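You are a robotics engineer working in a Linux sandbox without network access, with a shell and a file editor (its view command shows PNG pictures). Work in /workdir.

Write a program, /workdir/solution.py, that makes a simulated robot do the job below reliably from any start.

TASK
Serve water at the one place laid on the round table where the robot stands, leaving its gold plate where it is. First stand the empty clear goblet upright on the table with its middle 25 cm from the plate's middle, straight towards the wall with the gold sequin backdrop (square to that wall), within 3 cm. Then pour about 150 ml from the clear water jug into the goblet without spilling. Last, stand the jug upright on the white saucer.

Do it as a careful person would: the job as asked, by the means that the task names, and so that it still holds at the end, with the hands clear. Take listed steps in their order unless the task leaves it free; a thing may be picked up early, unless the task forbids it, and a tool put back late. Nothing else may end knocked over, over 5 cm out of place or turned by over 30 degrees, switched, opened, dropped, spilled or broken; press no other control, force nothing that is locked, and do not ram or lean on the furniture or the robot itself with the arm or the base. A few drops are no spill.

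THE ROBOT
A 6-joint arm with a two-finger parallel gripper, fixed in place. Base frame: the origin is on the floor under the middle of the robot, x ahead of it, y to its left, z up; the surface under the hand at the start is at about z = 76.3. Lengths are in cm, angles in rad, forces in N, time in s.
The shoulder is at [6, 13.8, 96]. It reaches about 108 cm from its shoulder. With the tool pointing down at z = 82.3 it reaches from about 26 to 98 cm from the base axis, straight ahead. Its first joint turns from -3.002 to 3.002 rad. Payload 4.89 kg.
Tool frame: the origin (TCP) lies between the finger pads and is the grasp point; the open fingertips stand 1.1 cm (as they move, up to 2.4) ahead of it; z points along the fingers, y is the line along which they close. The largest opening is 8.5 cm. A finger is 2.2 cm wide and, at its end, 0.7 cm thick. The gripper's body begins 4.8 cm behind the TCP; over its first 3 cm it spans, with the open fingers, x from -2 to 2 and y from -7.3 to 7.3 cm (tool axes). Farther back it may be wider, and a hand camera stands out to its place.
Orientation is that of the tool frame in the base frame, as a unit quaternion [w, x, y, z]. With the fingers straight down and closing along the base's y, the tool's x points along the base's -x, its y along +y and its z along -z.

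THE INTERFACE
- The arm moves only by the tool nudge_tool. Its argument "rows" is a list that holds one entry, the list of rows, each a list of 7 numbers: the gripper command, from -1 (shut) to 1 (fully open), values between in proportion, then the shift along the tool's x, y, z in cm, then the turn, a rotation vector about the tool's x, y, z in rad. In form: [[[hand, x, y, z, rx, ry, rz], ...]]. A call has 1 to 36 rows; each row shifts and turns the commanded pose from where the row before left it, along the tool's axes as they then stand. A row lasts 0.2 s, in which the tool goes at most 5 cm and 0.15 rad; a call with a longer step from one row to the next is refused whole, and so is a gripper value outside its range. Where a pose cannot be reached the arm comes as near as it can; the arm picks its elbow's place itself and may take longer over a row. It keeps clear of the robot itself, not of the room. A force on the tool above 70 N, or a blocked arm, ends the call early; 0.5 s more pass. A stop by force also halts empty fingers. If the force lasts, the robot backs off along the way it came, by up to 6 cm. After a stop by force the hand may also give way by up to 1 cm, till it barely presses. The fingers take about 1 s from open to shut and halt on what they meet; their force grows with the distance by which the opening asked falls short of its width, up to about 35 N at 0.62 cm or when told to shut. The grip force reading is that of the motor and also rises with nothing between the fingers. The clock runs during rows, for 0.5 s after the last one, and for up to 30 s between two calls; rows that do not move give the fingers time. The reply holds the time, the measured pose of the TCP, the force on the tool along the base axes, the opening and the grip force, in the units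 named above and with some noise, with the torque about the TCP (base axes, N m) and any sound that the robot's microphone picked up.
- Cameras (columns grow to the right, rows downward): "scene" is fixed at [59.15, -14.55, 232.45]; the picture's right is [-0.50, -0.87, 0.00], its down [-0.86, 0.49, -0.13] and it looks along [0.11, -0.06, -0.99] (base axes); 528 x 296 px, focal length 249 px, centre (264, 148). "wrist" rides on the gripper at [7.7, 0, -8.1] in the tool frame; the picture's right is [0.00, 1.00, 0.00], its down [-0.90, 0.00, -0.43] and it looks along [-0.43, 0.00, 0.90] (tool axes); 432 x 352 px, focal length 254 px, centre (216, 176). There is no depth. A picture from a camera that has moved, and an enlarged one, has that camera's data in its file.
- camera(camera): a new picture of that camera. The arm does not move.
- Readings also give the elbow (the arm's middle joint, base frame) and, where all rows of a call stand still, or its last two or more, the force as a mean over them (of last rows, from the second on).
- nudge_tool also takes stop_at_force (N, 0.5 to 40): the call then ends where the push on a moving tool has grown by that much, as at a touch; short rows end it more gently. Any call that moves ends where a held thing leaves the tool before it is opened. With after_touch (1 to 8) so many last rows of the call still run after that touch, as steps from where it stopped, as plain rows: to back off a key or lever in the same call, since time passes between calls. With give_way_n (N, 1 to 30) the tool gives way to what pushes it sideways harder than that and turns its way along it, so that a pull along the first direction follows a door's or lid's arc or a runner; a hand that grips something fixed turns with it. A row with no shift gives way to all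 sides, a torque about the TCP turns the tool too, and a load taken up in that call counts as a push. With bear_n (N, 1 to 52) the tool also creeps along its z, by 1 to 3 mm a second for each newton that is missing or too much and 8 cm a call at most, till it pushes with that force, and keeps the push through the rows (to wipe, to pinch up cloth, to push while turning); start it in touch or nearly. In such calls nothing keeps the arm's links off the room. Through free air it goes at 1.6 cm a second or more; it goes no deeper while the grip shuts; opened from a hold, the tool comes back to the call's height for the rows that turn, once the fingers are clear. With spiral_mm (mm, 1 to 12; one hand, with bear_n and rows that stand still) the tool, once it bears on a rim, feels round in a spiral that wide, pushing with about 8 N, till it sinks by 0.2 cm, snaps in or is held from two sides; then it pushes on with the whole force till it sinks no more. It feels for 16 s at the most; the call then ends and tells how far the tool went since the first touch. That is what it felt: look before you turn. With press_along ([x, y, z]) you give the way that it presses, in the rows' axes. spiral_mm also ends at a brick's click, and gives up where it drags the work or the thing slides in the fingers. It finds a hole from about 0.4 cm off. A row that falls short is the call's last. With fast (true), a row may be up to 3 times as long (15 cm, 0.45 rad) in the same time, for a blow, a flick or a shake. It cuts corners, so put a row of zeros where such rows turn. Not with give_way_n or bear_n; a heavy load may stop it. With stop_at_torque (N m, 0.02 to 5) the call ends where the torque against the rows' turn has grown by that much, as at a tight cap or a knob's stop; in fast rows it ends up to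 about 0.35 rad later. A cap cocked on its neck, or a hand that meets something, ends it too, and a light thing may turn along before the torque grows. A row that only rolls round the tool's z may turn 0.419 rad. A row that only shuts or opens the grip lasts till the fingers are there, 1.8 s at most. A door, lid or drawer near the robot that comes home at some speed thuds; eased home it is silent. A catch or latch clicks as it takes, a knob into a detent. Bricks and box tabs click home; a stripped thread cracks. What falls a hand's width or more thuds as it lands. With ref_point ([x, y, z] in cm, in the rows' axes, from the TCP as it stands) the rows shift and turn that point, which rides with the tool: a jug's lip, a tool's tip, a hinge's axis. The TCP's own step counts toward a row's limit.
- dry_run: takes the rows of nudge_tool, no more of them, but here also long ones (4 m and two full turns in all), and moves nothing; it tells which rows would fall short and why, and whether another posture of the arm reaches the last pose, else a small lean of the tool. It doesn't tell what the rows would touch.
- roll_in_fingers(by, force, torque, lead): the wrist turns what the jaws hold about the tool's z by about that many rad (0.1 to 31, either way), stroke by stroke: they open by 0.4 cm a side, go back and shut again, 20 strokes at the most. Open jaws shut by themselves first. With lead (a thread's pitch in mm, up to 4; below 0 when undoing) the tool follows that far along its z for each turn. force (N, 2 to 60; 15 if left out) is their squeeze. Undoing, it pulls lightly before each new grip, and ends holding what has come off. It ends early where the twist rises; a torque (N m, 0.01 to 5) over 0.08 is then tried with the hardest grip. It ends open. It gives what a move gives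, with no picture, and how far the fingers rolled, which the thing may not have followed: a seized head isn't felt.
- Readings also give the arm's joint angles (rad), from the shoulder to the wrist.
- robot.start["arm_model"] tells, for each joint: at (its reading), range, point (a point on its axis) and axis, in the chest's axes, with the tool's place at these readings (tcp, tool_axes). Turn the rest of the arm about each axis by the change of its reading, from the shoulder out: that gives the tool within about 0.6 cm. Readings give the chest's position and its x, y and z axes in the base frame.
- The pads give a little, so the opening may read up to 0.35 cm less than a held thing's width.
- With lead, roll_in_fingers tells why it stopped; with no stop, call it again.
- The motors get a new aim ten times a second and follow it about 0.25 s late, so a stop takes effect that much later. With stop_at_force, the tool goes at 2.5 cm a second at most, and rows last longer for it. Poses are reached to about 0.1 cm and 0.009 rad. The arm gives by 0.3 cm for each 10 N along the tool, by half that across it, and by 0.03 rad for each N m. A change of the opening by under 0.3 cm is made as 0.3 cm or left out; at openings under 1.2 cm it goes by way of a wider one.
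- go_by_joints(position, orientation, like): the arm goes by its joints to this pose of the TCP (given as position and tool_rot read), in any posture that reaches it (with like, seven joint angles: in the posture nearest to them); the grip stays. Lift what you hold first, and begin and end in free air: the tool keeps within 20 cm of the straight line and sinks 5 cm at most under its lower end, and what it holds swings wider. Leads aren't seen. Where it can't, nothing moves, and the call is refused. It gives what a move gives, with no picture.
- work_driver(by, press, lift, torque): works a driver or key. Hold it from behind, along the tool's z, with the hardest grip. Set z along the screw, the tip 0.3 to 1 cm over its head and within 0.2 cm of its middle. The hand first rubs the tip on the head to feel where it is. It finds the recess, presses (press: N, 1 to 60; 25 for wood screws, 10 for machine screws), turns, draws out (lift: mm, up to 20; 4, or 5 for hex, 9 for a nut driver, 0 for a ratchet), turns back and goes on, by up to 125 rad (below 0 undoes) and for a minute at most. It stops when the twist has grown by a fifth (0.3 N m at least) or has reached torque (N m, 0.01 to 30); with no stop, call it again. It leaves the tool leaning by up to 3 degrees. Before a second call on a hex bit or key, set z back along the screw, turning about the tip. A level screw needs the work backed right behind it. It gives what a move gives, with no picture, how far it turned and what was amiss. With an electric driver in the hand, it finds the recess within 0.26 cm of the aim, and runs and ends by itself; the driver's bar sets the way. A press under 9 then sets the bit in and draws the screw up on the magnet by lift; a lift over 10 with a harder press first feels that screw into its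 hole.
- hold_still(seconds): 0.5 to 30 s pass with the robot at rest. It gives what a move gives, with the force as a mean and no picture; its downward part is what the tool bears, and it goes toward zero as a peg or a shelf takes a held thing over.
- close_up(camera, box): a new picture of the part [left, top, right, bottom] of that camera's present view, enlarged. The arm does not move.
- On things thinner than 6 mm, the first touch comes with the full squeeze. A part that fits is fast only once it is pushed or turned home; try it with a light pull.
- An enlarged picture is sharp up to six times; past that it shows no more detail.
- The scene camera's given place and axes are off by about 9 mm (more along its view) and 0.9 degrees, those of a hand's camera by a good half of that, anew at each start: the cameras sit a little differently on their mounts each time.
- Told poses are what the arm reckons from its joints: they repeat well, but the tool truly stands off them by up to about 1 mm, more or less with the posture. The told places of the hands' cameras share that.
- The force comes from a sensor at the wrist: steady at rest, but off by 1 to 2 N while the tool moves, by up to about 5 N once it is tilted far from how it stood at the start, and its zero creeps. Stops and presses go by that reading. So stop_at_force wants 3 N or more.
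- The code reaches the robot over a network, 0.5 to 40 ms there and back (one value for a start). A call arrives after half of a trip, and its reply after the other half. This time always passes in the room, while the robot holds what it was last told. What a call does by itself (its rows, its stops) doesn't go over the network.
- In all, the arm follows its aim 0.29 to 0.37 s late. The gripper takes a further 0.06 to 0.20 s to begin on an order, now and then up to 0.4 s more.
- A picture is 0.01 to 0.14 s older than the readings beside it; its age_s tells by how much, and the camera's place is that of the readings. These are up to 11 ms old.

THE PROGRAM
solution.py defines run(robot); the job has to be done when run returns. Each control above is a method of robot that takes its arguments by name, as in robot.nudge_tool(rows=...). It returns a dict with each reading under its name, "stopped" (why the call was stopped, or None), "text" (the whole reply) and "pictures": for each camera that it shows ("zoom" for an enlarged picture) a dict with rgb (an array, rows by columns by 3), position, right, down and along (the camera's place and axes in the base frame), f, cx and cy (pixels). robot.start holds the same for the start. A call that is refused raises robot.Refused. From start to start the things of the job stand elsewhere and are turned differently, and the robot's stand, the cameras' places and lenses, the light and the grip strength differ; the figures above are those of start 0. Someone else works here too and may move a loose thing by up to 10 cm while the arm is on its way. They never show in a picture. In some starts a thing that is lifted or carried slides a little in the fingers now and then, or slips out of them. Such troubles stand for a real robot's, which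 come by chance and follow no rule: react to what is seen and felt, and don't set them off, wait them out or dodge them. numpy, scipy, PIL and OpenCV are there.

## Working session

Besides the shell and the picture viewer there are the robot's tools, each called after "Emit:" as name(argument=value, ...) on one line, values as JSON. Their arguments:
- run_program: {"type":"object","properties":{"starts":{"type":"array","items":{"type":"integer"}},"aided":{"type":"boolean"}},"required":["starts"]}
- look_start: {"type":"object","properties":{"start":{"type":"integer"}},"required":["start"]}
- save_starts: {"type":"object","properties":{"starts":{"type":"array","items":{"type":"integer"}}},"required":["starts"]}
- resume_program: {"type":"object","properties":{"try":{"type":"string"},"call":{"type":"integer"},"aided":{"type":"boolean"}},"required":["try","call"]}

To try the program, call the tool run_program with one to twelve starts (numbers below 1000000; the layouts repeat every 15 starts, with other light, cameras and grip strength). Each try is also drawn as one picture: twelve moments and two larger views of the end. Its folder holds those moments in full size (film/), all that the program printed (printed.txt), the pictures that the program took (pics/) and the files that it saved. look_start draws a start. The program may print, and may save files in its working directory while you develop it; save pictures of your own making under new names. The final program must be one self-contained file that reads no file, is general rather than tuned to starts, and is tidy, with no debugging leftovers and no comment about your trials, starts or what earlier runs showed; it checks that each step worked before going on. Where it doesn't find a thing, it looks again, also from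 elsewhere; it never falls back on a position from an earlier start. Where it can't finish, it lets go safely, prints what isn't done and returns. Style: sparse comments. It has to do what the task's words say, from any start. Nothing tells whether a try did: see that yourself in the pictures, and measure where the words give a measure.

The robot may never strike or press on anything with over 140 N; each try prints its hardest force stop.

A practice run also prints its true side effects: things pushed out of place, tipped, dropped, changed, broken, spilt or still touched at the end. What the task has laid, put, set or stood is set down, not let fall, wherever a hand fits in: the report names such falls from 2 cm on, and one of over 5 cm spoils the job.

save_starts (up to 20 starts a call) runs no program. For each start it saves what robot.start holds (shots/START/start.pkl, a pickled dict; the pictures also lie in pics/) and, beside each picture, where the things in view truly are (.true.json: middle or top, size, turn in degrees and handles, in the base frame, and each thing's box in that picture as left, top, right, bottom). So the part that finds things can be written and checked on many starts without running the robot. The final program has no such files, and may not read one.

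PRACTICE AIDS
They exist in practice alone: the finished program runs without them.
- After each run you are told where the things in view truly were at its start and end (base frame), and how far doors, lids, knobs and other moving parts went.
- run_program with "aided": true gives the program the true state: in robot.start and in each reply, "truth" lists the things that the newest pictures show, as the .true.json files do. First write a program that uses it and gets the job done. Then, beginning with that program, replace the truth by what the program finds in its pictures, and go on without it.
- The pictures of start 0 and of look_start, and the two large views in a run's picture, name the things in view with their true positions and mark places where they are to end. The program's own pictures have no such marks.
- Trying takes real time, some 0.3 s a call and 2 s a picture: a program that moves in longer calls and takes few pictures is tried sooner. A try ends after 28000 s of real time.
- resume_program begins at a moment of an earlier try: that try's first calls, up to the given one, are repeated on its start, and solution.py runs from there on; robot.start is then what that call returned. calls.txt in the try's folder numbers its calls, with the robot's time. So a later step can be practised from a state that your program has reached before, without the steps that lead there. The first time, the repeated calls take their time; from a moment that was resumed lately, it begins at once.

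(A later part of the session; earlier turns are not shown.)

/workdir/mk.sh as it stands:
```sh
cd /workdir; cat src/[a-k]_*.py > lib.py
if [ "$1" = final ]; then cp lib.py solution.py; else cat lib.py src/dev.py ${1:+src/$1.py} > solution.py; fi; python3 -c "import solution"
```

```bash
cd /workdir && ls src && sh mk.sh && wc lib.py && sed -n 1,420p lib.py
```

```text
a_core.py
b_things.py
c_plan.py
d_arm.py
dev.py
e_view.py
f_outline.py
g_fit.py
h_eyes.py
i_water.py
j_job.py
x1.py
x2.py
x3.py
x4.py
x5.py
x6.py
x7.py
x8.py
x9.py
 1463  7457 64567 lib.py
"""Serve water: stand the goblet beyond the plate, pour 150 ml into it, stand the jug on the saucer.

Lengths are in cm, angles in rad, volumes in ml. A pose is a pair (position, rotation matrix).
The place of an upright thing is (x, y, yaw, height of its foot over the table).
"""
from collections import namedtuple
from itertools import chain, groupby, islice, product

import cv2
import numpy as np
from scipy.ndimage import gaussian_filter1d
from scipy.optimize import least_squares
from scipy.spatial.transform import Rotation

TABLE, TABLE_RADIUS = 76.3, 75.0
GOBLET_FROM_PLATE = 25.0
SERVING = 150.0
UP = np.array([0.0, 0.0, 1.0])
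RANDOM = np.random.default_rng(0)


class Trouble(Exception):
    """A step did not work."""


# ---------------------------------------------------------------- geometry

def rx(a):
    c, s = np.cos(a), np.sin(a)
    return np.array([[1, 0, 0], [0, c, -s], [0, s, c]])


def ry(a):
    c, s = np.cos(a), np.sin(a)
    return np.array([[c, 0, s], [0, 1, 0], [-s, 0, c]])


def rz(a):
    c, s = np.cos(a), np.sin(a)
    return np.array([[c, -s, 0], [s, c, 0], [0, 0, 1]])


def rotation(vector):
    return Rotation.from_rotvec(vector).as_matrix()


def rotvec(matrix):
    return Rotation.from_matrix(matrix).as_rotvec()


def wrap(angle):
    return (angle + np.pi) % (2 * np.pi) - np.pi


def norm(v):
    return np.linalg.norm(v, axis=-1)


def heading(angle):
    return np.array([np.cos(angle), np.sin(angle)])


def bearing(v):
    return np.arctan2(v[1], v[0])


def over(place, height=0.0):
    return np.array([place[0], place[1], TABLE + height])


def pointing(azimuth, pitch):
    """Tool orientation with z along the azimuth, pitched down, and the camera on top."""
    return rz(azimuth) @ ry(pitch) @ np.array([[0, 0, 1], [0, -1, 0], [1, 0, 0.0]])


def compose(a, b):
    return a[0] + a[1] @ b[0], a[1] @ b[1]


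def inverse(a):
    return -a[1].T @ a[0], a[1].T


def apply(pose, points):
    return pose[0] + points @ pose[1].T


def standing(place, lift=0.0):
    return over(place, place[3] + lift), rz(place[2])


def turned(place, yaw):
    return np.array([*place[:2], yaw, place[3]])


def apart(a, b):
    return norm(a[:2] - b[:2])


def ring(radius, height, count=72):
    a = np.linspace(0, 2 * np.pi, count, endpoint=False)
    return np.column_stack([radius * np.cos(a), radius * np.sin(a), np.full(count, height)])


def segment_gap(points, a, b):
    t = np.clip((points - a) @ (b - a) / ((b - a) @ (b - a)), 0, 1)
    return norm(points - a - t[:, None] * (b - a))


def cylinder_gap(points, place, radius, low, high):
    out = norm(points[:, :2] - place[:2]) - radius
    off = np.abs(points[:, 2] - TABLE - (low + high) / 2) - (high - low) / 2
    return np.hypot(np.maximum(out, 0), np.maximum(off, 0)) + np.minimum(np.maximum(out, off), 0)


# ---------------------------------------------------------------- the arm's model

SHOULDER = np.array([6.0, 0.0, 96.0])
UPPER_ARM, FOREARM, WRIST_SIDE, WRIST_LINK, HAND = 42.5, 39.2, 13.4, 10.0, 24.2
TOOL_AT_ZERO = np.array([[-1, 0, 0], [0, 0, 1], [0, 1, 0.0]])
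JOINT_LOW = np.array([-2.85, -1.55, 0.25, -1.05, -2.85, -2.95])
JOINT_HIGH = np.array([2.85, 1.85, 2.76, 4.66, 2.85, 2.95])
FULL_OPENING = 8.5
MAST = np.array([-14.0, -16.0])
HAND_BALLS = np.array([
    [0, 4.6, 0, 1.5], [0, -4.6, 0, 1.5], [0, 4.8, -2.8, 1.8], [0, -4.8, -2.8, 1.8],
    [0, 4.8, -6.3, 2.8], [0, -4.8, -6.3, 2.8], [0, 0, -6.5, 2.6], [7.7, 0, -9.3, 3.3],
    [4.5, 0, -11, 2.5], [-5.3, 0, -12, 2.7], [0, 0, -10.5, 4.2], [0, 0, -14.5, 4.4],
    [0, 0, -19, 4.6], [0, 0, -24.2, 5.0], [0, 0, -27, 4.8]])


def joint_places(q):
    """Shoulder, both sides of the elbow, the forearm's end, both wrist joints, and the tool's axes."""
    turn = rz(q[0])
    wrist = turn @ ry(q[1] + q[2] - q[3])
    side = turn[:, 1]
    elbow = SHOULDER + UPPER_ARM * turn @ ry(q[1])[:, 2]
    end = elbow + FOREARM * turn @ ry(q[1] + q[2])[:, 2]
    bend = end + WRIST_SIDE * side
    places = (SHOULDER + 13.8 * side, elbow + 13.8 * side, elbow, end, bend, bend + WRIST_LINK * wrist[:, 0])
    return places, wrist @ rx(-q[4]) @ ry(q[5]) @ TOOL_AT_ZERO


def tool_pose(q):
    places, axes = joint_places(q)
    return places[-1] + HAND * axes[:, 2], axes


def joints_for(pose, flip):
    """Joint angles for a tool pose, with the wrist bent to the side flip (1 or -1), or None."""
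    centre = pose[0] - HAND * pose[1][:, 2] - SHOULDER
    reach = norm(centre[:2])
    if reach < WRIST_SIDE + 4:
        return None
    base = bearing(centre) - np.arcsin(WRIST_SIDE / reach)
    m = rz(-base) @ pose[1] @ TOOL_AT_ZERO.T
    if abs(m[1, 1]) > 0.97:
        return None
    pitch = np.arctan2(-flip * m[0, 1], -flip * m[2, 1])
    end = rz(-base) @ centre - WRIST_LINK * ry(pitch)[:, 0]
    c = (end[0] ** 2 + end[2] ** 2 - UPPER_ARM ** 2 - FOREARM ** 2) / (2 * UPPER_ARM * FOREARM)
    if abs(c) > 1:
        return None
    elbow = np.arccos(c)
    lift = np.arctan2(end[0], end[2]) - np.arctan2(FOREARM * np.sin(elbow), UPPER_ARM + FOREARM * c)
    q = np.array([base, lift, elbow, wrap(lift + elbow - pitch - 1.8) + 1.8,
                  flip * np.arccos(m[1, 1]), np.arctan2(-flip * m[1, 0], flip * m[1, 2])])
    return q if np.all((q > JOINT_LOW) & (q < JOINT_HIGH)) else None


def moved_balls(pose, balls):
    return np.column_stack([apply(pose, balls[:, :3]), balls[:, 3]])


def ball_row(a, b, radius, shares):
    shares = np.asarray(shares)[:, None]
    return np.column_stack([a + shares * (b - a), np.full(len(shares), radius)])


def arm_balls(q, load):
    """Balls that cover the arm and its load, and their least gap to the robot itself."""
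    (shoulder, upper, elbow, end, bend, wrist), axes = joint_places(q)
    hand = moved_balls((wrist + HAND * axes[:, 2], axes), np.vstack([load, HAND_BALLS]))
    outer = np.vstack([hand, ball_row(end, bend, 4.8, [-0.25, 0.1, 0.5]), ball_row(bend, wrist, 4.8, [-0.3, 0.2])])
    balls = np.vstack([outer, ball_row(elbow, end, 5.2, np.linspace(0.15, 0.9, 6)),
                       ball_row(shoulder, upper, 6.5, np.linspace(0.3, 0.85, 4)),
                       ball_row(elbow, upper, 7.2, [0, 0.55, 1.1])])
    from_wrist = segment_gap(hand[:-4, :3], 1.25 * end - 0.25 * bend, bend) - hand[:-4, 3] - 5.0
    gaps = [from_wrist, from_wrist[len(load):] - 1.3,
            segment_gap(hand[:-2, :3], elbow, end) - hand[:-2, 3] - 4.6,
            segment_gap(outer[:, :3], shoulder, upper) - outer[:, 3] - 6.5,
            cylinder_gap(outer[:, :3], SHOULDER, 9, -80, 28) - outer[:, 3],
            cylinder_gap(outer[:, :3], np.zeros(2), 25, -80, 5) - outer[:, 3],
            cylinder_gap(balls[:, :3], MAST, 9.5, -80, 80) - balls[:, 3],
            cylinder_gap(balls[:, :3], MAST, 16, 72, 100) - balls[:, 3]]
    return balls, min(gap.min() for gap in gaps)


# ---------------------------------------------------------------- the things' shapes
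# Each in its own frame, with the origin under its middle. The jug's x points to its handle.

SAUCER_SEAT = 1.2
GOBLET_HEIGHT, BOWL_WIDEST = 14.8, 10.8
JUG_HEIGHT = 21.0
JUG_LIP, JUG_TOE = np.array([-6.35, 0.0, 20.9]), np.array([-5.3, 0.0, 0.0])
HANDLE_GRIP, HANDLE_SLOPE = np.array([9.9, 0.0, 11.0]), 0.33
HANDLE_LINE = np.array([[4.7, 0, 17.8], [6.8, 0, 18.7], [9.0, 0, 17.7], [10.1, 0, 15.7], [10.3, 0, 13.6],
                        [9.9, 0, 11.0], [9.0, 0, 8.4], [7.8, 0, 6.3], [6.2, 0, 5.3]])
JUG_BALLS = np.vstack(
    [np.column_stack([ring(r - 2, z, 10), np.full(10, 2.2)])
     for r, z in ((5.1, 1.8), (6.0, 5), (5.8, 8.5), (5.4, 12), (4.9, 16), (5.0, 19.4))]
    + [np.column_stack([HANDLE_LINE, np.full(len(HANDLE_LINE), 1.4)]), [[-5.6, 0, 20.4, 0.9]]])
GOBLET_BALLS = np.array([[0, 0, 5.3, 3.3], [0, 0, 10, 4.2], [0, 0, 13, 4.3]])
FRAME_CORNERS = np.array([[-16, 0, 113], [-37.3, 0, 58], [-14.7, 0, 1], [14.7, 0, 1], [37.3, 0, 58], [16, 0, 113]])
BULK = {"plate": [(16.7, 0, 1.8)], "saucer": [(7.5, 0, 2.0)], "goblet": [(4.0, 0, GOBLET_HEIGHT)],
        "jug": [(6.0, 0, JUG_HEIGHT + 1)], "stand": [(19, 0, 0.6), (19, 23, 45), (27, 44, 70)]}


def seat(saucer):
    return np.array([*saucer[:3], SAUCER_SEAT])


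# ---------------------------------------------------------------- planning

CARRY_TILT, READY_TILT, FULL_TILT = 0.7, 0.8, 1.5


def room_gap(balls, things):
    points = balls[:, :3]
    gaps = [np.full(len(balls), np.inf)]
    for name, place in things.items():
        gaps += [cylinder_gap(points, place, *size) for size in BULK[name]]
        if name == "stand":
            corners = apply(standing(place), FRAME_CORNERS)
            gaps += [segment_gap(points, a, b) - 1.3 for a, b in zip(corners, corners[1:])]
        if name == "jug":
            gaps.append(segment_gap(points, *apply(standing(place), np.array([[7, 0, 7], [8.4, 0, 16.6]]))) - 3)
    return (np.min(gaps, axis=0) - balls[:, 3]).min()


def clearance(q, things, load=np.zeros((0, 4))):
    if q is None:
        return -np.inf
    balls, own_gap = arm_balls(q, load)
    table_gap = np.min(balls[len(load):, 2] - balls[len(load):, 3]) - TABLE
    return min(room_gap(balls, things), table_gap) if own_gap > 0 else own_gap


def without(things, *names):
    return {name: place for name, place in things.items() if name not in names}


def between(a, b, step):
    count = int(np.ceil(norm((b - a) / step))) or 1
    return a + np.arange(1, count + 1)[:, None] / count * (b - a)


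def along(way, step):
    return [state for a, b in zip(way, way[1:]) for state in between(a, b, step)]


def best_first(options):
    return sorted(options, key=lambda option: -option[0])


def first_found(results):
    return next(filter(None, results), None)


def find_way(start, goal, free, low, high, step, tries, may_turn=lambda state: True):
    """Corners of a short free way through a box of states (RRT-connect), or None."""
    def open_way(a, b):
        return all(free(state) for state in RANDOM.permutation(between(a, b, step)))

    def grow(tree, aim, most):
        way = min(tree, key=lambda w: norm((w[-1] - aim) / step))
        last = None
        for state in between(way[-1], aim, step)[:most]:
            if not free(state):
                break
            if may_turn(state):
                last = state
        if last is None:
            return None
        tree.append(way + [last])
        return tree[-1]

    if open_way(start, goal):
        return [start, goal]
    trees = [[start]], [[goal]]
    for turn in range(tries):
        one = grow(trees[turn % 2], RANDOM.uniform(low, high), 12)
        other = one and grow(trees[1 - turn % 2], one[-1], None)
        if other and np.allclose(one[-1], other[-1]):
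            way = (one + other[-2::-1])[::-1 if turn % 2 else 1]
            break
    else:
        return None
    for _ in range(3):
        way = [way[0], *filter(may_turn, along(way, 4 * step)[:-1]), way[-1]]
        kept = [0]
        while kept[-1] < len(way) - 1:
            i = kept[-1]
            kept.append(next((j for j in range(len(way) - 1, i + 1, -1) if open_way(way[i], way[j])), i + 1))
        way = [way[i] for i in reversed(kept)]
    return way[::-1]


def backed_off(pose, distance):
    return pose[0] - distance * pose[1][:, 2], pose[1]


class Hold:
    """One way to hold a thing, and the ways along which it can then be carried.

    The grip is the tool's pose in the thing's frame. The thing's state is the place (x, y, z) of its pivot,
    its yaw and its tilt.
    """

    STEP = np.array([2, 2, 2, 0.08, 0.08])

    def __init__(self, grip, flip, merit):
        self.planned = self.grip = grip
        self.flip, self.merit = flip, merit

    def pose(self, state):
        axes = rz(state[3]) @ ry(-state[4])
        return state[:3] - axes @ self.PIVOT, axes

    def state(self, pose):
        axes = pose[1]
        return np.array([*apply(pose, self.PIVOT), bearing(axes[:, 1]) - np.pi / 2, np.arctan2(axes[2, 0], axes[2, 2])])

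    def tool(self, state):
        return compose(self.pose(state), self.grip)

    def held(self, tool):
        return compose(tool, inverse(self.grip))

    def joints(self, state):
        return joints_for(self.tool(state), self.flip)

    def rising(self, place):
        return [self.state(standing(place, lift)) for lift in (0, 2.5)]

    def slide(self):
        """How far the thing has slid towards the fingertips."""
        return compose(inverse(self.grip), self.planned)[0][2]

    def load(self, distance=0.0):
        return moved_balls(inverse(backed_off(self.grip, distance)), self.BALLS)

    def gap(self, state, things, distance=0.0):
        """The room for the arm and the thing, with the hand that far from its grip."""
        joints = joints_for(backed_off(self.tool(state), distance), self.flip)
        return clearance(joints, without(things, self.NAME), self.load(distance))

    def standing_gap(self, place, things):
        """The room as the arm takes the thing from the place or leaves it there."""
        states = self.rising(place)
        things = without(things, "saucer") if place[3] else things
        least = min(self.gap(states[0], things, distance) for distance in np.linspace(0, self.APPROACH, 3))
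        return least if least < 0 else min(least, *(self.gap(state, things) for state in states[::-2]))

    def turns_to(self, start, goal):
        """The goal with its yaw counted so that the wrist gets there without passing a joint's end."""
        turn = wrap(goal[3] - start[3])
        for whole in (turn, turn - 2 * np.pi * np.sign(turn)):
            goal = np.array([*goal[:3], start[3] + whole, goal[4]])
            joints = [q for q in map(self.joints, np.linspace(start, goal, 14)) if q is not None]
            if len(joints) > 1 and np.abs(np.diff(joints, axis=0)).max() < 2.5:
                return goal
        return None

    def way(self, start, goal, things):
        def free(state):
            margin = min(3.0, *(gap + 0.2 * norm((state - end) / self.STEP) for end, gap in ends))
            return self.gap(state, things) > margin

        if self.joints(goal) is None:
            return None
        ends = [(state, self.gap(state, things) - 0.3) for state in (start, goal)]
        low = np.minimum(start, goal) - [20, 20, 0, 0.6, 0]
        high = np.maximum(start, goal) + [20, 20, 20, 0.6, 0]
        return find_way(start, goal, free, low, high, self.STEP, 500)

    def way_to_stand(self, start, place, things, least_room=0.0):
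        """A way to just over the place, ending at the yaw that suits the arm best."""
        options = []
        for yaw in start[3] + np.arange(-np.pi, np.pi, np.pi / 24):
            place = turned(place, yaw)
            room = self.standing_gap(place, things)
            goal = self.turns_to(start, self.rising(place)[-1]) if room > least_room else None
            if goal is not None:
                options.append((min(room, 3) - 0.6 * abs(goal[3] - start[3]), goal))
        return first_found(self.way(start, goal, things) for _, goal in best_first(options)[:8])


class BowlHold(Hold):
    """From the side, round the widest part of the goblet, so that it hangs from the fingers."""

    NAME, PIVOT, BALLS = "goblet", np.zeros(3), GOBLET_BALLS
    OPENING, WIDTHS, APPROACH = FULL_OPENING, (7.0, 8.2), 10.0

    def __init__(self, pitch, flip):
        super().__init__((BOWL_WIDEST * UP, pointing(0, pitch)), flip, -3 * pitch)


class RimHold(Hold):
    """From above, by the jug's wall. It serves to turn the jug, not to pour."""

    NAME, PIVOT, BALLS = "jug", np.zeros(3), JUG_BALLS
    OPENING, WIDTHS, APPROACH = 3.0, (-0.5, 1.0), 6.0

    def __init__(self, around, pitch, roll, flip):
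        axes = pointing(around + np.pi / 2, pitch) @ rz(roll)
        super().__init__((np.array([*4.7 * heading(around), 19.3]), axes), flip, -3 * abs(pitch - np.pi / 2))


class HandleHold(Hold):
```

```bash
cd /workdir && sed -n 420,900p lib.py
```

```text
class HandleHold(Hold):
    """From one side of the jug, with a finger through its handle. The steeper, the firmer."""

    NAME, PIVOT, BALLS = "jug", JUG_LIP, JUG_BALLS
    OPENING, WIDTHS, APPROACH = 3.6, (1.0, 3.0), 8.0

    def __init__(self, side, pitch, roll, flip):
        axes = ry(HANDLE_SLOPE) @ pointing(side * np.pi / 2, pitch) @ rz(roll)
        depth, merit = (0.8, 5 * pitch) if pitch < 0.85 else (0.5, 2.0)
        super().__init__((HANDLE_GRIP + depth * axes[:, 2], axes), flip, merit)
        self.side, self.pitch = (side, round(roll)), pitch

    def rising(self, place):
        """Upright, the jug would lever the fingers open: it is rolled onto its toe and carried leaning."""
        toe = apply(standing(place), JUG_TOE)
        states = []
        for tilt, lift in [(tilt, 0) for tilt in np.linspace(0, CARRY_TILT - 0.1, 6)] + [(CARRY_TILT, 5)]:
            axes = rz(place[2]) @ ry(-tilt)
            states.append(self.state((toe + lift * UP - axes @ JUG_TOE, axes)))
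        return states


def handle_holds():
    return [HandleHold(*way) for way in product((1, -1), np.arange(0.4, 0.91, 0.1), (0, np.pi), (1, -1))]


def plan_moving(name, goal, things):
    """The best hold for moving a thing to the goal, and the thing's place with the yaw that it is taken at."""
    place = things[name]
    if name == "jug":
        choices = [(hold, place, 0) for hold in handle_holds()]
    else:
        choices = [(BowlHold(pitch, flip), turned(place, bearing(place[:2] - SHOULDER[:2]) + turn), 0.5 * abs(turn))
                   for pitch in (0.25, 0.35) for flip in (-1, 1) for turn in np.arange(-1.6, 1.7, 0.2)]
    rooms = [hold.standing_gap(start, things) for hold, start, _ in choices]
    options = [(min(room, 3) + hold.merit - cost, hold, start)
               for room, (hold, start, cost) in zip(rooms, choices) if room > 0.3]
    for _, hold, start in best_first(options)[:8]:
        if hold.way_to_stand(hold.rising(start)[-1], goal, things):
            return hold, start
    raise Trouble(f"there is no way to move the {name}")


def pouring_state(goblet, yaw, tilt):
    height = GOBLET_HEIGHT + np.interp(tilt, [0.6, 1.05], [5.5, 2.8])
    return np.array([*over(goblet[:2] + 0.4 * heading(yaw), height), yaw, tilt])


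def pouring_options(hold, start, things):
    """The states from which the jug can pour into the goblet, each with its merit."""
    options = []
    for yaw in start[3] + np.arange(-np.pi, np.pi, 0.1):
        room = np.inf
        for tilt in np.linspace(FULL_TILT, READY_TILT, 5):
            if room > 0.5:
                room = min(room, hold.gap(pouring_state(things["goblet"], yaw, tilt), without(things, "goblet")))
        goal = hold.turns_to(start, pouring_state(things["goblet"], yaw, READY_TILT)) if room > 0.5 else None
        if goal is not None:
            options.append((min(room, 3) - 0.4 * abs(goal[3] - start[3]), goal))
    return options


def plan_pouring(things):
    """The best hold on the jug for pouring and then standing it on the saucer, or None."""
    options = []
    for hold in handle_holds():
        start = hold.rising(things["jug"])[-1]
        room = hold.standing_gap(things["jug"], things)
        if room > 0.3:
            options += [(merit + min(room, 3) + hold.merit, hold, start, goal)
                        for merit, goal in best_first(pouring_options(hold, start, things))[:2]]
    for _, hold, start, goal in best_first(options)[:12]:
        if hold.way(start, goal, things) and hold.way_to_stand(goal, seat(things["saucer"]), things):
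            return hold
    return None


def plan_turning(things):
    """A hold on the jug's rim, and a way to a place close by where its handle can be taken."""
    jug = things["jug"]
    holds = [RimHold(*way) for way in product((-2.2, -1.6, -1.0, 1.0, 1.6, 2.2), np.pi / 2 + np.arange(-0.6, 0.7, 0.3),
                                              (0, np.pi), (1, -1))]
    options = [(min(hold.standing_gap(jug, things), 3), hold) for hold in holds]
    holds = [hold for _, hold in best_first((room + hold.merit, hold) for room, hold in options if room > 0.3)]
    inwards, away = bearing(things["goblet"] - jug), bearing(jug[:2] - SHOULDER[:2])
    turns = sorted((wrap(away + aside - jug[2]) for aside in (-1.9, -1.4, 1.4, 1.9)), key=abs)
    for shift, turn in product((0, 4, 8, 12), turns):
        place = jug + [*shift * heading(inwards), turn, 0]
        handle_hold = plan_pouring({**things, "jug": place})
        if handle_hold and handle_hold.standing_gap(place, things) > 2:
            for hold in holds:
                way = hold.standing_gap(place, things) > 1 and hold.way(hold.rising(jug)[-1], hold.rising(place)[-1], things)
                if way:
                    return hold, way, place
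    raise Trouble("the jug's handle can't be reached")


# ---------------------------------------------------------------- moving

JOINT_STEP = np.array([0.03, 0.03, 0.04, 0.06, 0.07, 0.14])


class Arm:
    """Moves the tool along given poses and keeps the newest readings."""

    def __init__(self, robot):
        self.robot = robot
        self.opening = FULL_OPENING
        self.read(robot.start)
        self.aim = self.pose

    def read(self, reply):
        w, x, y, z = reply["tool_rot"]
        self.reply = reply
        self.pose = np.array(reply["position"], float), Rotation.from_quat([x, y, z, w]).as_matrix()
        self.joints = np.delete(reply["joint angles"], 2)
        self.width = reply["gripper_width"]

    def send(self, poses, **options):
        """One row for each pose. Returns whether a touch that was asked for ended the move."""
        hand = 2 * self.opening / FULL_OPENING - 1
        for first in range(0, len(poses), 36):
            rows = []
            for pose in poses[first:first + 36]:
                shift, turn = compose(inverse(self.aim), pose)
                rows.append([float(v) for v in (hand, *shift, *rotvec(turn))])
                self.aim = pose
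            self.read(self.robot.nudge_tool(rows=[rows], **options))
            stopped = self.reply["stopped"]
            shift, turn = compose(inverse(self.aim), self.pose)
            if stopped or (first + 36 >= len(poses) and (norm(shift) > 1.5 or norm(rotvec(turn)) > 0.12)):
                self.aim = self.pose
                if stopped and "as was asked" in stopped:
                    return True
                raise Trouble(stopped or "the arm fell short of its aim")
        return False

    def trace(self, poses, speed, **options):
        """Follows closely spaced poses at speed (cm a row), easing in and out."""
        places = np.array([pose[0] for pose in poses])
        axes = np.array([pose[1] for pose in poses])
        turns = rotvec(axes[:-1].transpose(0, 2, 1) @ axes[1:])
        costs = np.maximum(norm(np.diff(places, axis=0)), 32 * norm(turns)) / speed + 1e-9
        count = int(np.ceil(costs.sum())) + 2
        pace = np.minimum(np.minimum(np.arange(count), np.arange(count)[::-1]) + 1, 3)
        marks = np.interp(np.cumsum(pace) / pace.sum() * costs.sum(), np.cumsum([0, *costs]), range(len(poses)))
        rows = []
        for mark in marks:
            i = min(int(mark), len(turns) - 1)
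            share = mark - i
            rows.append((places[i] + share * (places[i + 1] - places[i]), axes[i] @ rotation(share * turns[i])))
        return self.send(rows, **options)

    def line(self, pose, speed=2.0, **options):
        return self.trace([self.aim, pose], speed, **options)

    def shift(self, by, speed=1.0, **options):
        return self.line((self.aim[0] + by, self.aim[1]), speed, **options)

    def grip(self, opening):
        self.opening = opening
        self.send([self.aim] * 3)

    def rest(self, seconds=0.5):
        """Waits, and returns the mean force."""
        self.read(self.robot.hold_still(seconds=seconds))
        return np.array(self.reply["mean force"])

    def travel(self, goal, things):
        """Takes the empty hand to the joint angles goal, clear of all things."""
        def free(q):
            margin = min(room, *(gap + 0.25 * norm((q - end) / JOINT_STEP) for end, gap in ends))
            return clearance(q, things) > margin

        def bent(q):
            return abs(q[4]) > 0.25

        ends = [(q, clearance(q, things) - 0.3) for q in (self.joints, goal)]
        for room, detour in ((4, 0.7), (3, 1.2), (2, 1.2)):
            low = np.maximum(np.minimum(self.joints, goal) - detour, JOINT_LOW)
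            high = np.minimum(np.maximum(self.joints, goal) + detour, JOINT_HIGH)
            way = find_way(self.joints, goal, free, low, high, JOINT_STEP, 1500, may_turn=bent)
            if way:
                break
        else:
            raise Trouble("there is no free way for the arm")
        # A straight wrist leaves the posture open, so those stretches are crossed by the joints.
        for number, (is_bent, stretch) in enumerate(groupby(along(way, JOINT_STEP / 2), bent)):
            if is_bent:
                stretch = list(stretch)
                if number:
                    self.swing(stretch[0])
                self.trace([self.aim] + [tool_pose(q) for q in stretch], 3.5)
        self.rest()
        if np.abs(self.joints - goal).max() > 0.15:
            raise Trouble("the arm did not reach its posture")

    def swing(self, q):
        position, axes = tool_pose(q)
        try:
            self.read(self.robot.go_by_joints(position=position.tolist(), like=np.insert(q, 2, 0).tolist(),
                                              orientation=np.roll(Rotation.from_matrix(axes).as_quat(), 1).tolist()))
        except self.robot.Refused as refusal:
            raise Trouble(str(refusal)) from refusal
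        self.aim = self.pose
        if self.reply["stopped"] or np.abs(self.joints - q).max() > 0.15:
            raise Trouble(self.reply["stopped"] or "the arm did not reach its posture")


# ---------------------------------------------------------------- pictures

class View:
    """A picture. Its camera's mount (shift and turn against the told pose) is shared with other views."""

    def __init__(self, picture, camera, mounts):
        self.camera, self.mounts = camera, mounts
        self.told = (np.array(picture["position"], float),
                     np.column_stack([picture[axis] for axis in ("right", "down", "along")]))
        self.focal, self.centre = picture["f"], np.array([picture["cx"], picture["cy"]]) - 0.5
        rgb = cv2.GaussianBlur(np.float32(picture["rgb"]), (0, 0), 0.6)
        self.size = np.array(rgb.shape[1::-1])
        self.light = np.log(rgb.mean(axis=2) + 25)
        warmth = (rgb[..., 0] - rgb[..., 2]) / (rgb[..., 0] + rgb[..., 2] + 30)
        pale = (np.abs(warmth) < 0.11) & (self.light >= np.median(self.light))
        self.warmth = warmth - (np.median(warmth[pale]) if pale.any() else 0)
        self.gold = np.clip((self.warmth - 0.04) / 0.1, 0, 1)

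    def pose(self):
        mount = self.mounts[self.camera]
        return compose(self.told, (mount[:3], rotation(mount[3:])))

    def project(self, points):
        local = apply(inverse(self.pose()), points)
        return self.centre + self.focal * local[..., :2] / np.maximum(local[..., 2:], 0.1)

    def rays(self, pixels):
        flat = (pixels - self.centre) / self.focal
        return np.concatenate([flat, np.ones_like(flat[..., :1])], axis=-1) @ self.pose()[1].T

    def scale(self, point):
        """Pixels to the cm at that point."""
        return self.focal / norm(point - self.told[0])

    def shows(self, points):
        pixels = self.project(points)
        return np.all((pixels > 2) & (pixels < self.size - 3), axis=-1)

    def sample(self, layer, points):
        return pick(layer, self.project(points))


def pick(layer, pixels):
    """The layer's values at a grid of pixels; NaN outside it."""
    return cv2.remap(layer, np.float32(pixels), None, cv2.INTER_LINEAR, borderValue=np.nan)


def level_grid(centre, reach, step, height):
    offsets = step * np.arange(-round(reach / step), round(reach / step) + 1)
    x, y = np.meshgrid(centre[0] + offsets, centre[1] + offsets)
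    return np.dstack([x, y, np.full_like(x, TABLE + height)])


def stand_pattern():
    """Points on and beside the gold stand, weighted so that a perfect match sums to 1."""
    def grid(xs, ys):
        return np.array([[x, y, 0.5] for x in xs for y in ys])

    base = grid(np.linspace(-14.3, 14.3, 7), np.linspace(-9.8, 9.8, 6))
    around = np.vstack([grid([-17, 17], np.linspace(-10, 10, 6)), grid(np.linspace(-14, 14, 8), [-12.5, 12.5])])
    bars = np.vstack([np.linspace(FRAME_CORNERS[i], FRAME_CORNERS[j], 14)[2:] for i, j in ((2, 1), (3, 4))])
    beside = np.vstack([bars + offset for offset in ([3, 3, 0], [-3, -3, 0], [3, -3, 0], [-3, 3, 0])])
    parts = (base, 0.6), (around, -0.6), (bars, 0.4), (beside, -0.4)
    return np.vstack([p for p, _ in parts]), np.concatenate([np.full(len(p), w / len(p)) for p, w in parts])


def match_stand(views, centre, reach, step, yaws):
    """The best match and place of the stand that carries the chandelier."""
    places = level_grid(centre, reach, step, 0)
    gold = np.max([np.nan_to_num(view.sample(view.gold, places)) for view in views], axis=0)
    places = places[(cv2.GaussianBlur(gold, (0, 0), 7 / step) > 0.25) & (norm(places[..., :2]) > 70)][:4000]
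    points, weights = stand_pattern()
    best = 0.0, None
    for yaw in yaws if len(places) else ():
        spots = places[:, None] + points @ rz(yaw).T
        match = np.mean([np.nan_to_num(view.sample(view.gold, spots)) @ weights for view in views], axis=0)
        if match.max() > best[0]:
            best = match.max(), np.array([*places[match.argmax(), :2], yaw, 0])
    return best


def longest_edge(view, rise):
    """The rays along the longest straight crest of a vertical gradient."""
    crest = (rise > 0.15) & (rise >= np.roll(rise, 1, axis=0)) & (rise > np.roll(rise, -1, axis=0))
    rays = view.rays(np.argwhere(crest)[:, ::-1])
    if len(rays) < 10:
        return rays
    normals = np.cross(*RANDOM.choice(rays, (2, 3000)))
    near = np.abs(normals @ rays.T) * view.focal < 1.2 * norm(normals)[:, None]
    return rays[near[near.sum(axis=1).argmax()]]


def match_backdrop(view):
    """The bearing square to the wall whose gold band the view shows, from the band's two edges, or None."""
    rise = np.gradient(cv2.GaussianBlur(view.gold, (0, 0), 1.0), axis=0)
    top, bottom = longest_edge(view, rise), longest_edge(view, -rise)
    if min(len(top), len(bottom)) < 60 or top[:, 2].mean() < 0:
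        return None
    along = np.cross(*(np.linalg.svd(edge, full_matrices=False)[2][-1] for edge in (top, bottom)))
    if norm(along) < 0.1 or abs(along[2]) > 0.06 * norm(along):
        return None
    square = np.cross(along, UP)
    return bearing(square * (square @ top.mean(axis=0)))


# ---------------------------------------------------------------- outlines

def jug_rim():
    rim = ring(4.9, 20.9, 96)
    from_spout = np.arctan2(rim[:, 1], -rim[:, 0])
    rim[:, :2] *= 1 + 0.265 * np.exp(-(from_spout[:, None] / 0.35) ** 2)
    return rim


Outline = namedtuple("Outline", "curve kind contrast slack")
OUTLINES = {
    "plate": [Outline(ring(16.6, 1.6), "gold", 0.1, 0.08)],
    "saucer": [Outline(ring(7.47, 1.9), "edge", 0.05, 0.08), Outline(ring(3.27, 0.6, 30), "line", 0.02, 0.25)],
    "goblet": [Outline(ring(3.63, 14.75, 48), "line", 0.1, 0.08), Outline(ring(3.25, 0.15, 42), "line", 0.07, 0.1)],
    "jug": [Outline(jug_rim(), "line", 0.25, 0.06)]}


def across(curve):
    """Unit normals of a closed plane curve, pointing outwards."""
    along = np.roll(curve, -1, axis=0) - np.roll(curve, 1, axis=0)
    normals = along[:, ::-1] * [1, -1] / (norm(along)[:, None] + 1e-9)
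    return normals * np.sign(np.sum(normals * (curve - curve.mean(axis=0))))


def layer_for(view, kind, scale):
    """The picture, reduced to what marks an outline of that kind."""
    if kind == "line":
        size = 2 * int(max(3, 0.4 * scale)) + 1
        return cv2.morphologyEx(view.light, cv2.MORPH_BLACKHAT, np.ones((size, size)))
    return 0.2 * view.gold if kind == "gold" else view.light + 5 * np.minimum(view.warmth, 0.03)


def contours(view, outline, grid, step):
    """The clear contours on a level grid, as vectors at twice their normal's angle."""
    scale = view.scale(grid.mean(axis=(0, 1)))
    layer = cv2.GaussianBlur(layer_for(view, outline.kind, scale), (0, 0), max(0.5 * step * scale, 0.3))
    dy, dx = np.nan_to_num(np.gradient(view.sample(layer, grid)))
    tensor = cv2.GaussianBlur(np.dstack([dx * dx - dy * dy, 2 * dx * dy, dx * dx + dy * dy]), (0, 0), 1.0)
    return tensor[..., :2] / (tensor[..., 2:] + (0.15 * outline.contrast) ** 2)


def votes(view, name, centre, reach, step):
    """How well the thing's outlines match the view, for each place of a grid."""
    matches = []
    for outline in OUTLINES[name]:
        circle = ring(np.median(norm(outline.curve[:, :2])), 0, 360)[:, :2]
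        cells = np.rint(circle / step).astype(int)
        pad = cells.max()
        grid = level_grid(centre, step * (round(reach / step) + pad), step, centre[3] + outline.curve[0, 2])
        field = contours(view, outline, grid, step)
        kernel = np.zeros((2 * pad + 1, 2 * pad + 1, 2))
        np.add.at(kernel, (cells[:, 1] + pad, cells[:, 0] + pad), heading(2 * bearing(circle.T)).T / len(circle))
        matches.append(sum(cv2.filter2D(field[..., i], -1, kernel[..., i]) for i in (0, 1))[pad:-pad, pad:-pad])
    return np.average(matches, axis=0, weights=[len(outline.curve) for outline in OUTLINES[name]])


class Sighting:
    """Where a view shows the outlines of a thing that is within reach (cm) of a pose."""

    def __init__(self, view, name, pose, reach):
        self.view = view
        self.count = len(outline_points(name))
        parts = [self.follow(outline, apply(pose, outline.curve), reach) for outline in OUTLINES[name]]
        self.points, self.pixels, self.normals, self.slack = map(np.concatenate, zip(*parts))

    def follow(self, outline, points, reach):
        scale = self.view.scale(points.mean(axis=0))
        pixels = self.view.project(points)
        normals = across(pixels)
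        width, limit = max(1.0, 0.1 * scale), max(reach * scale, 2.5)
        offsets = np.arange(-limit - 3 * width, limit + 3 * width, width / 4)
        spots = pixels[:, None] + offsets[:, None] * normals[:, None]
        along = width * (normals[:, ::-1] * [1, -1])[:, None]
        layer = layer_for(self.view, outline.kind, scale)
        profile = np.mean([pick(layer, spots + t * along) for t in (-1.5, 0, 1.5)], axis=0)
        order = 2 if outline.kind == "line" else 1
        strength = np.nan_to_num(-4 ** order * gaussian_filter1d(profile, 4, order=order))
        strength *= np.clip(1 - 0.4 * (offsets / limit) ** 2, 0, 1)
        best = offsets[strength.argmax(axis=1)]
        clear = (strength.max(axis=1) > 0.15 * outline.contrast) & (np.abs(best) < limit)
        slack = np.full(len(points), max(0.5, outline.slack * scale))
        return [part[clear] for part in (outline.curve, pixels + best[:, None] * normals, normals, slack)]

    def misfit(self, pose, most=2):
        """How far each point is seen from where the pose puts it, levelling off for strays."""
        off = np.sum((self.view.project(apply(pose, self.points)) - self.pixels) * self.normals, axis=1) / self.slack
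        return off / np.hypot(1, off / most)

    def support(self, pose):
        """The share of the outlines that is seen where the pose puts it."""
        return np.sum(np.abs(self.misfit(pose)) < 1) / self.count


def fit_outlines(views, name, pose_of, start, doubt, guess=None):
    """Adjusts the values from which pose_of makes a thing's pose, until its outlines fit the views."""
    def misfit(x):
        return np.concatenate([sighting.misfit(pose_of(start + x * doubt)) for sighting in sightings] + [x])

    change = np.zeros(len(start)) if guess is None else (guess - start) / doubt
    for reach in (0.8, 0.5, 0.5):
        sightings = [Sighting(view, name, pose_of(start + change * doubt), reach) for view in views]
        change = least_squares(misfit, change, ftol=1e-4).x
    return start + change * doubt, sightings


def outline_points(name):
    return np.vstack([outline.curve for outline in OUTLINES[name]])


def line_darkness(view, name, poses):
    """For each pose of a glass thing, how dark a line the view shows along its outlines."""
    spots = np.array([apply(pose, outline_points(name)) for pose in poses])
    scale = view.scale(spots[0, 0])
    layer = cv2.GaussianBlur(np.minimum(layer_for(view, "line", scale), 0.6), (0, 0), 0.2 * scale)
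    return np.nan_to_num(view.sample(layer, spots)).mean(axis=1)


def freedom(name):
    """The scales on which a thing's x, y and yaw are fitted; round things have no yaw."""
    return np.array([1, 1, 0.2 * (name == "jug")])


def sight(view, name, place):
    """Fits a standing thing to one view. Returns its place, the support and the sighting."""
    def pose_of(values):  # the last value takes up an error in the camera's distance
        return over(values, place[3]) + values[3] * ray, rz(values[2])

    if name == "jug":
        shifts = level_grid(place, 0.3, 0.3, 0)[..., :2].reshape(-1, 2)
        places = np.array([[*shift, yaw, place[3]] for shift in shifts for yaw in np.arange(-np.pi, np.pi, 0.07)])
        place = places[line_darkness(view, name, map(standing, places)).argmax()]
    ray = over(place, place[3] + OUTLINES[name][0].curve[0, 2]) - view.pose()[0]
    values, (sighting,) = fit_outlines([view], name, pose_of, [*place[:3], 0], [*freedom(name), 0.5 / norm(ray)])
    return np.array([*values[:3], place[3]]), sighting.support(pose_of(values)), sighting


def peaks(match, count, spacing):
    match = match.copy()
    for _ in range(count):
        column, row = cv2.minMaxLoc(match)[3]
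        yield row, column
        cv2.circle(match, (column, row), spacing, -9, -1)


# ---------------------------------------------------------------- keeping track of the things

MOUNT_DOUBT = {"wrist": [0.5] * 3 + [0.007] * 3, "scene": [0.6, 0.6, 1.0] + [0.012] * 3}
SURE_SUPPORT = {"plate": 0.5, "saucer": 0.65, "goblet": 0.5, "jug": 0.62}


class Eyes:
    """Finds the things, and learns from them how the two cameras sit on their mounts."""

    def __init__(self, robot):
        self.robot = robot
        self.mounts = {camera: np.zeros(6) for camera in MOUNT_DOUBT}
        self.error = {"wrist": 1.6, "scene": 9.0}
        self.first = {camera: View(robot.start["pictures"][camera], camera, self.mounts) for camera in MOUNT_DOUBT}
        self.things = {}
        self.records = []
        self.stand_views = []

    def picture(self, camera="wrist"):
        view = View(self.robot.camera(camera=camera)["pictures"][camera], camera, self.mounts)
        if "stand" in self.things and view.shows(over(self.things["stand"])):
            self.stand_views.append(view)
        return view
```

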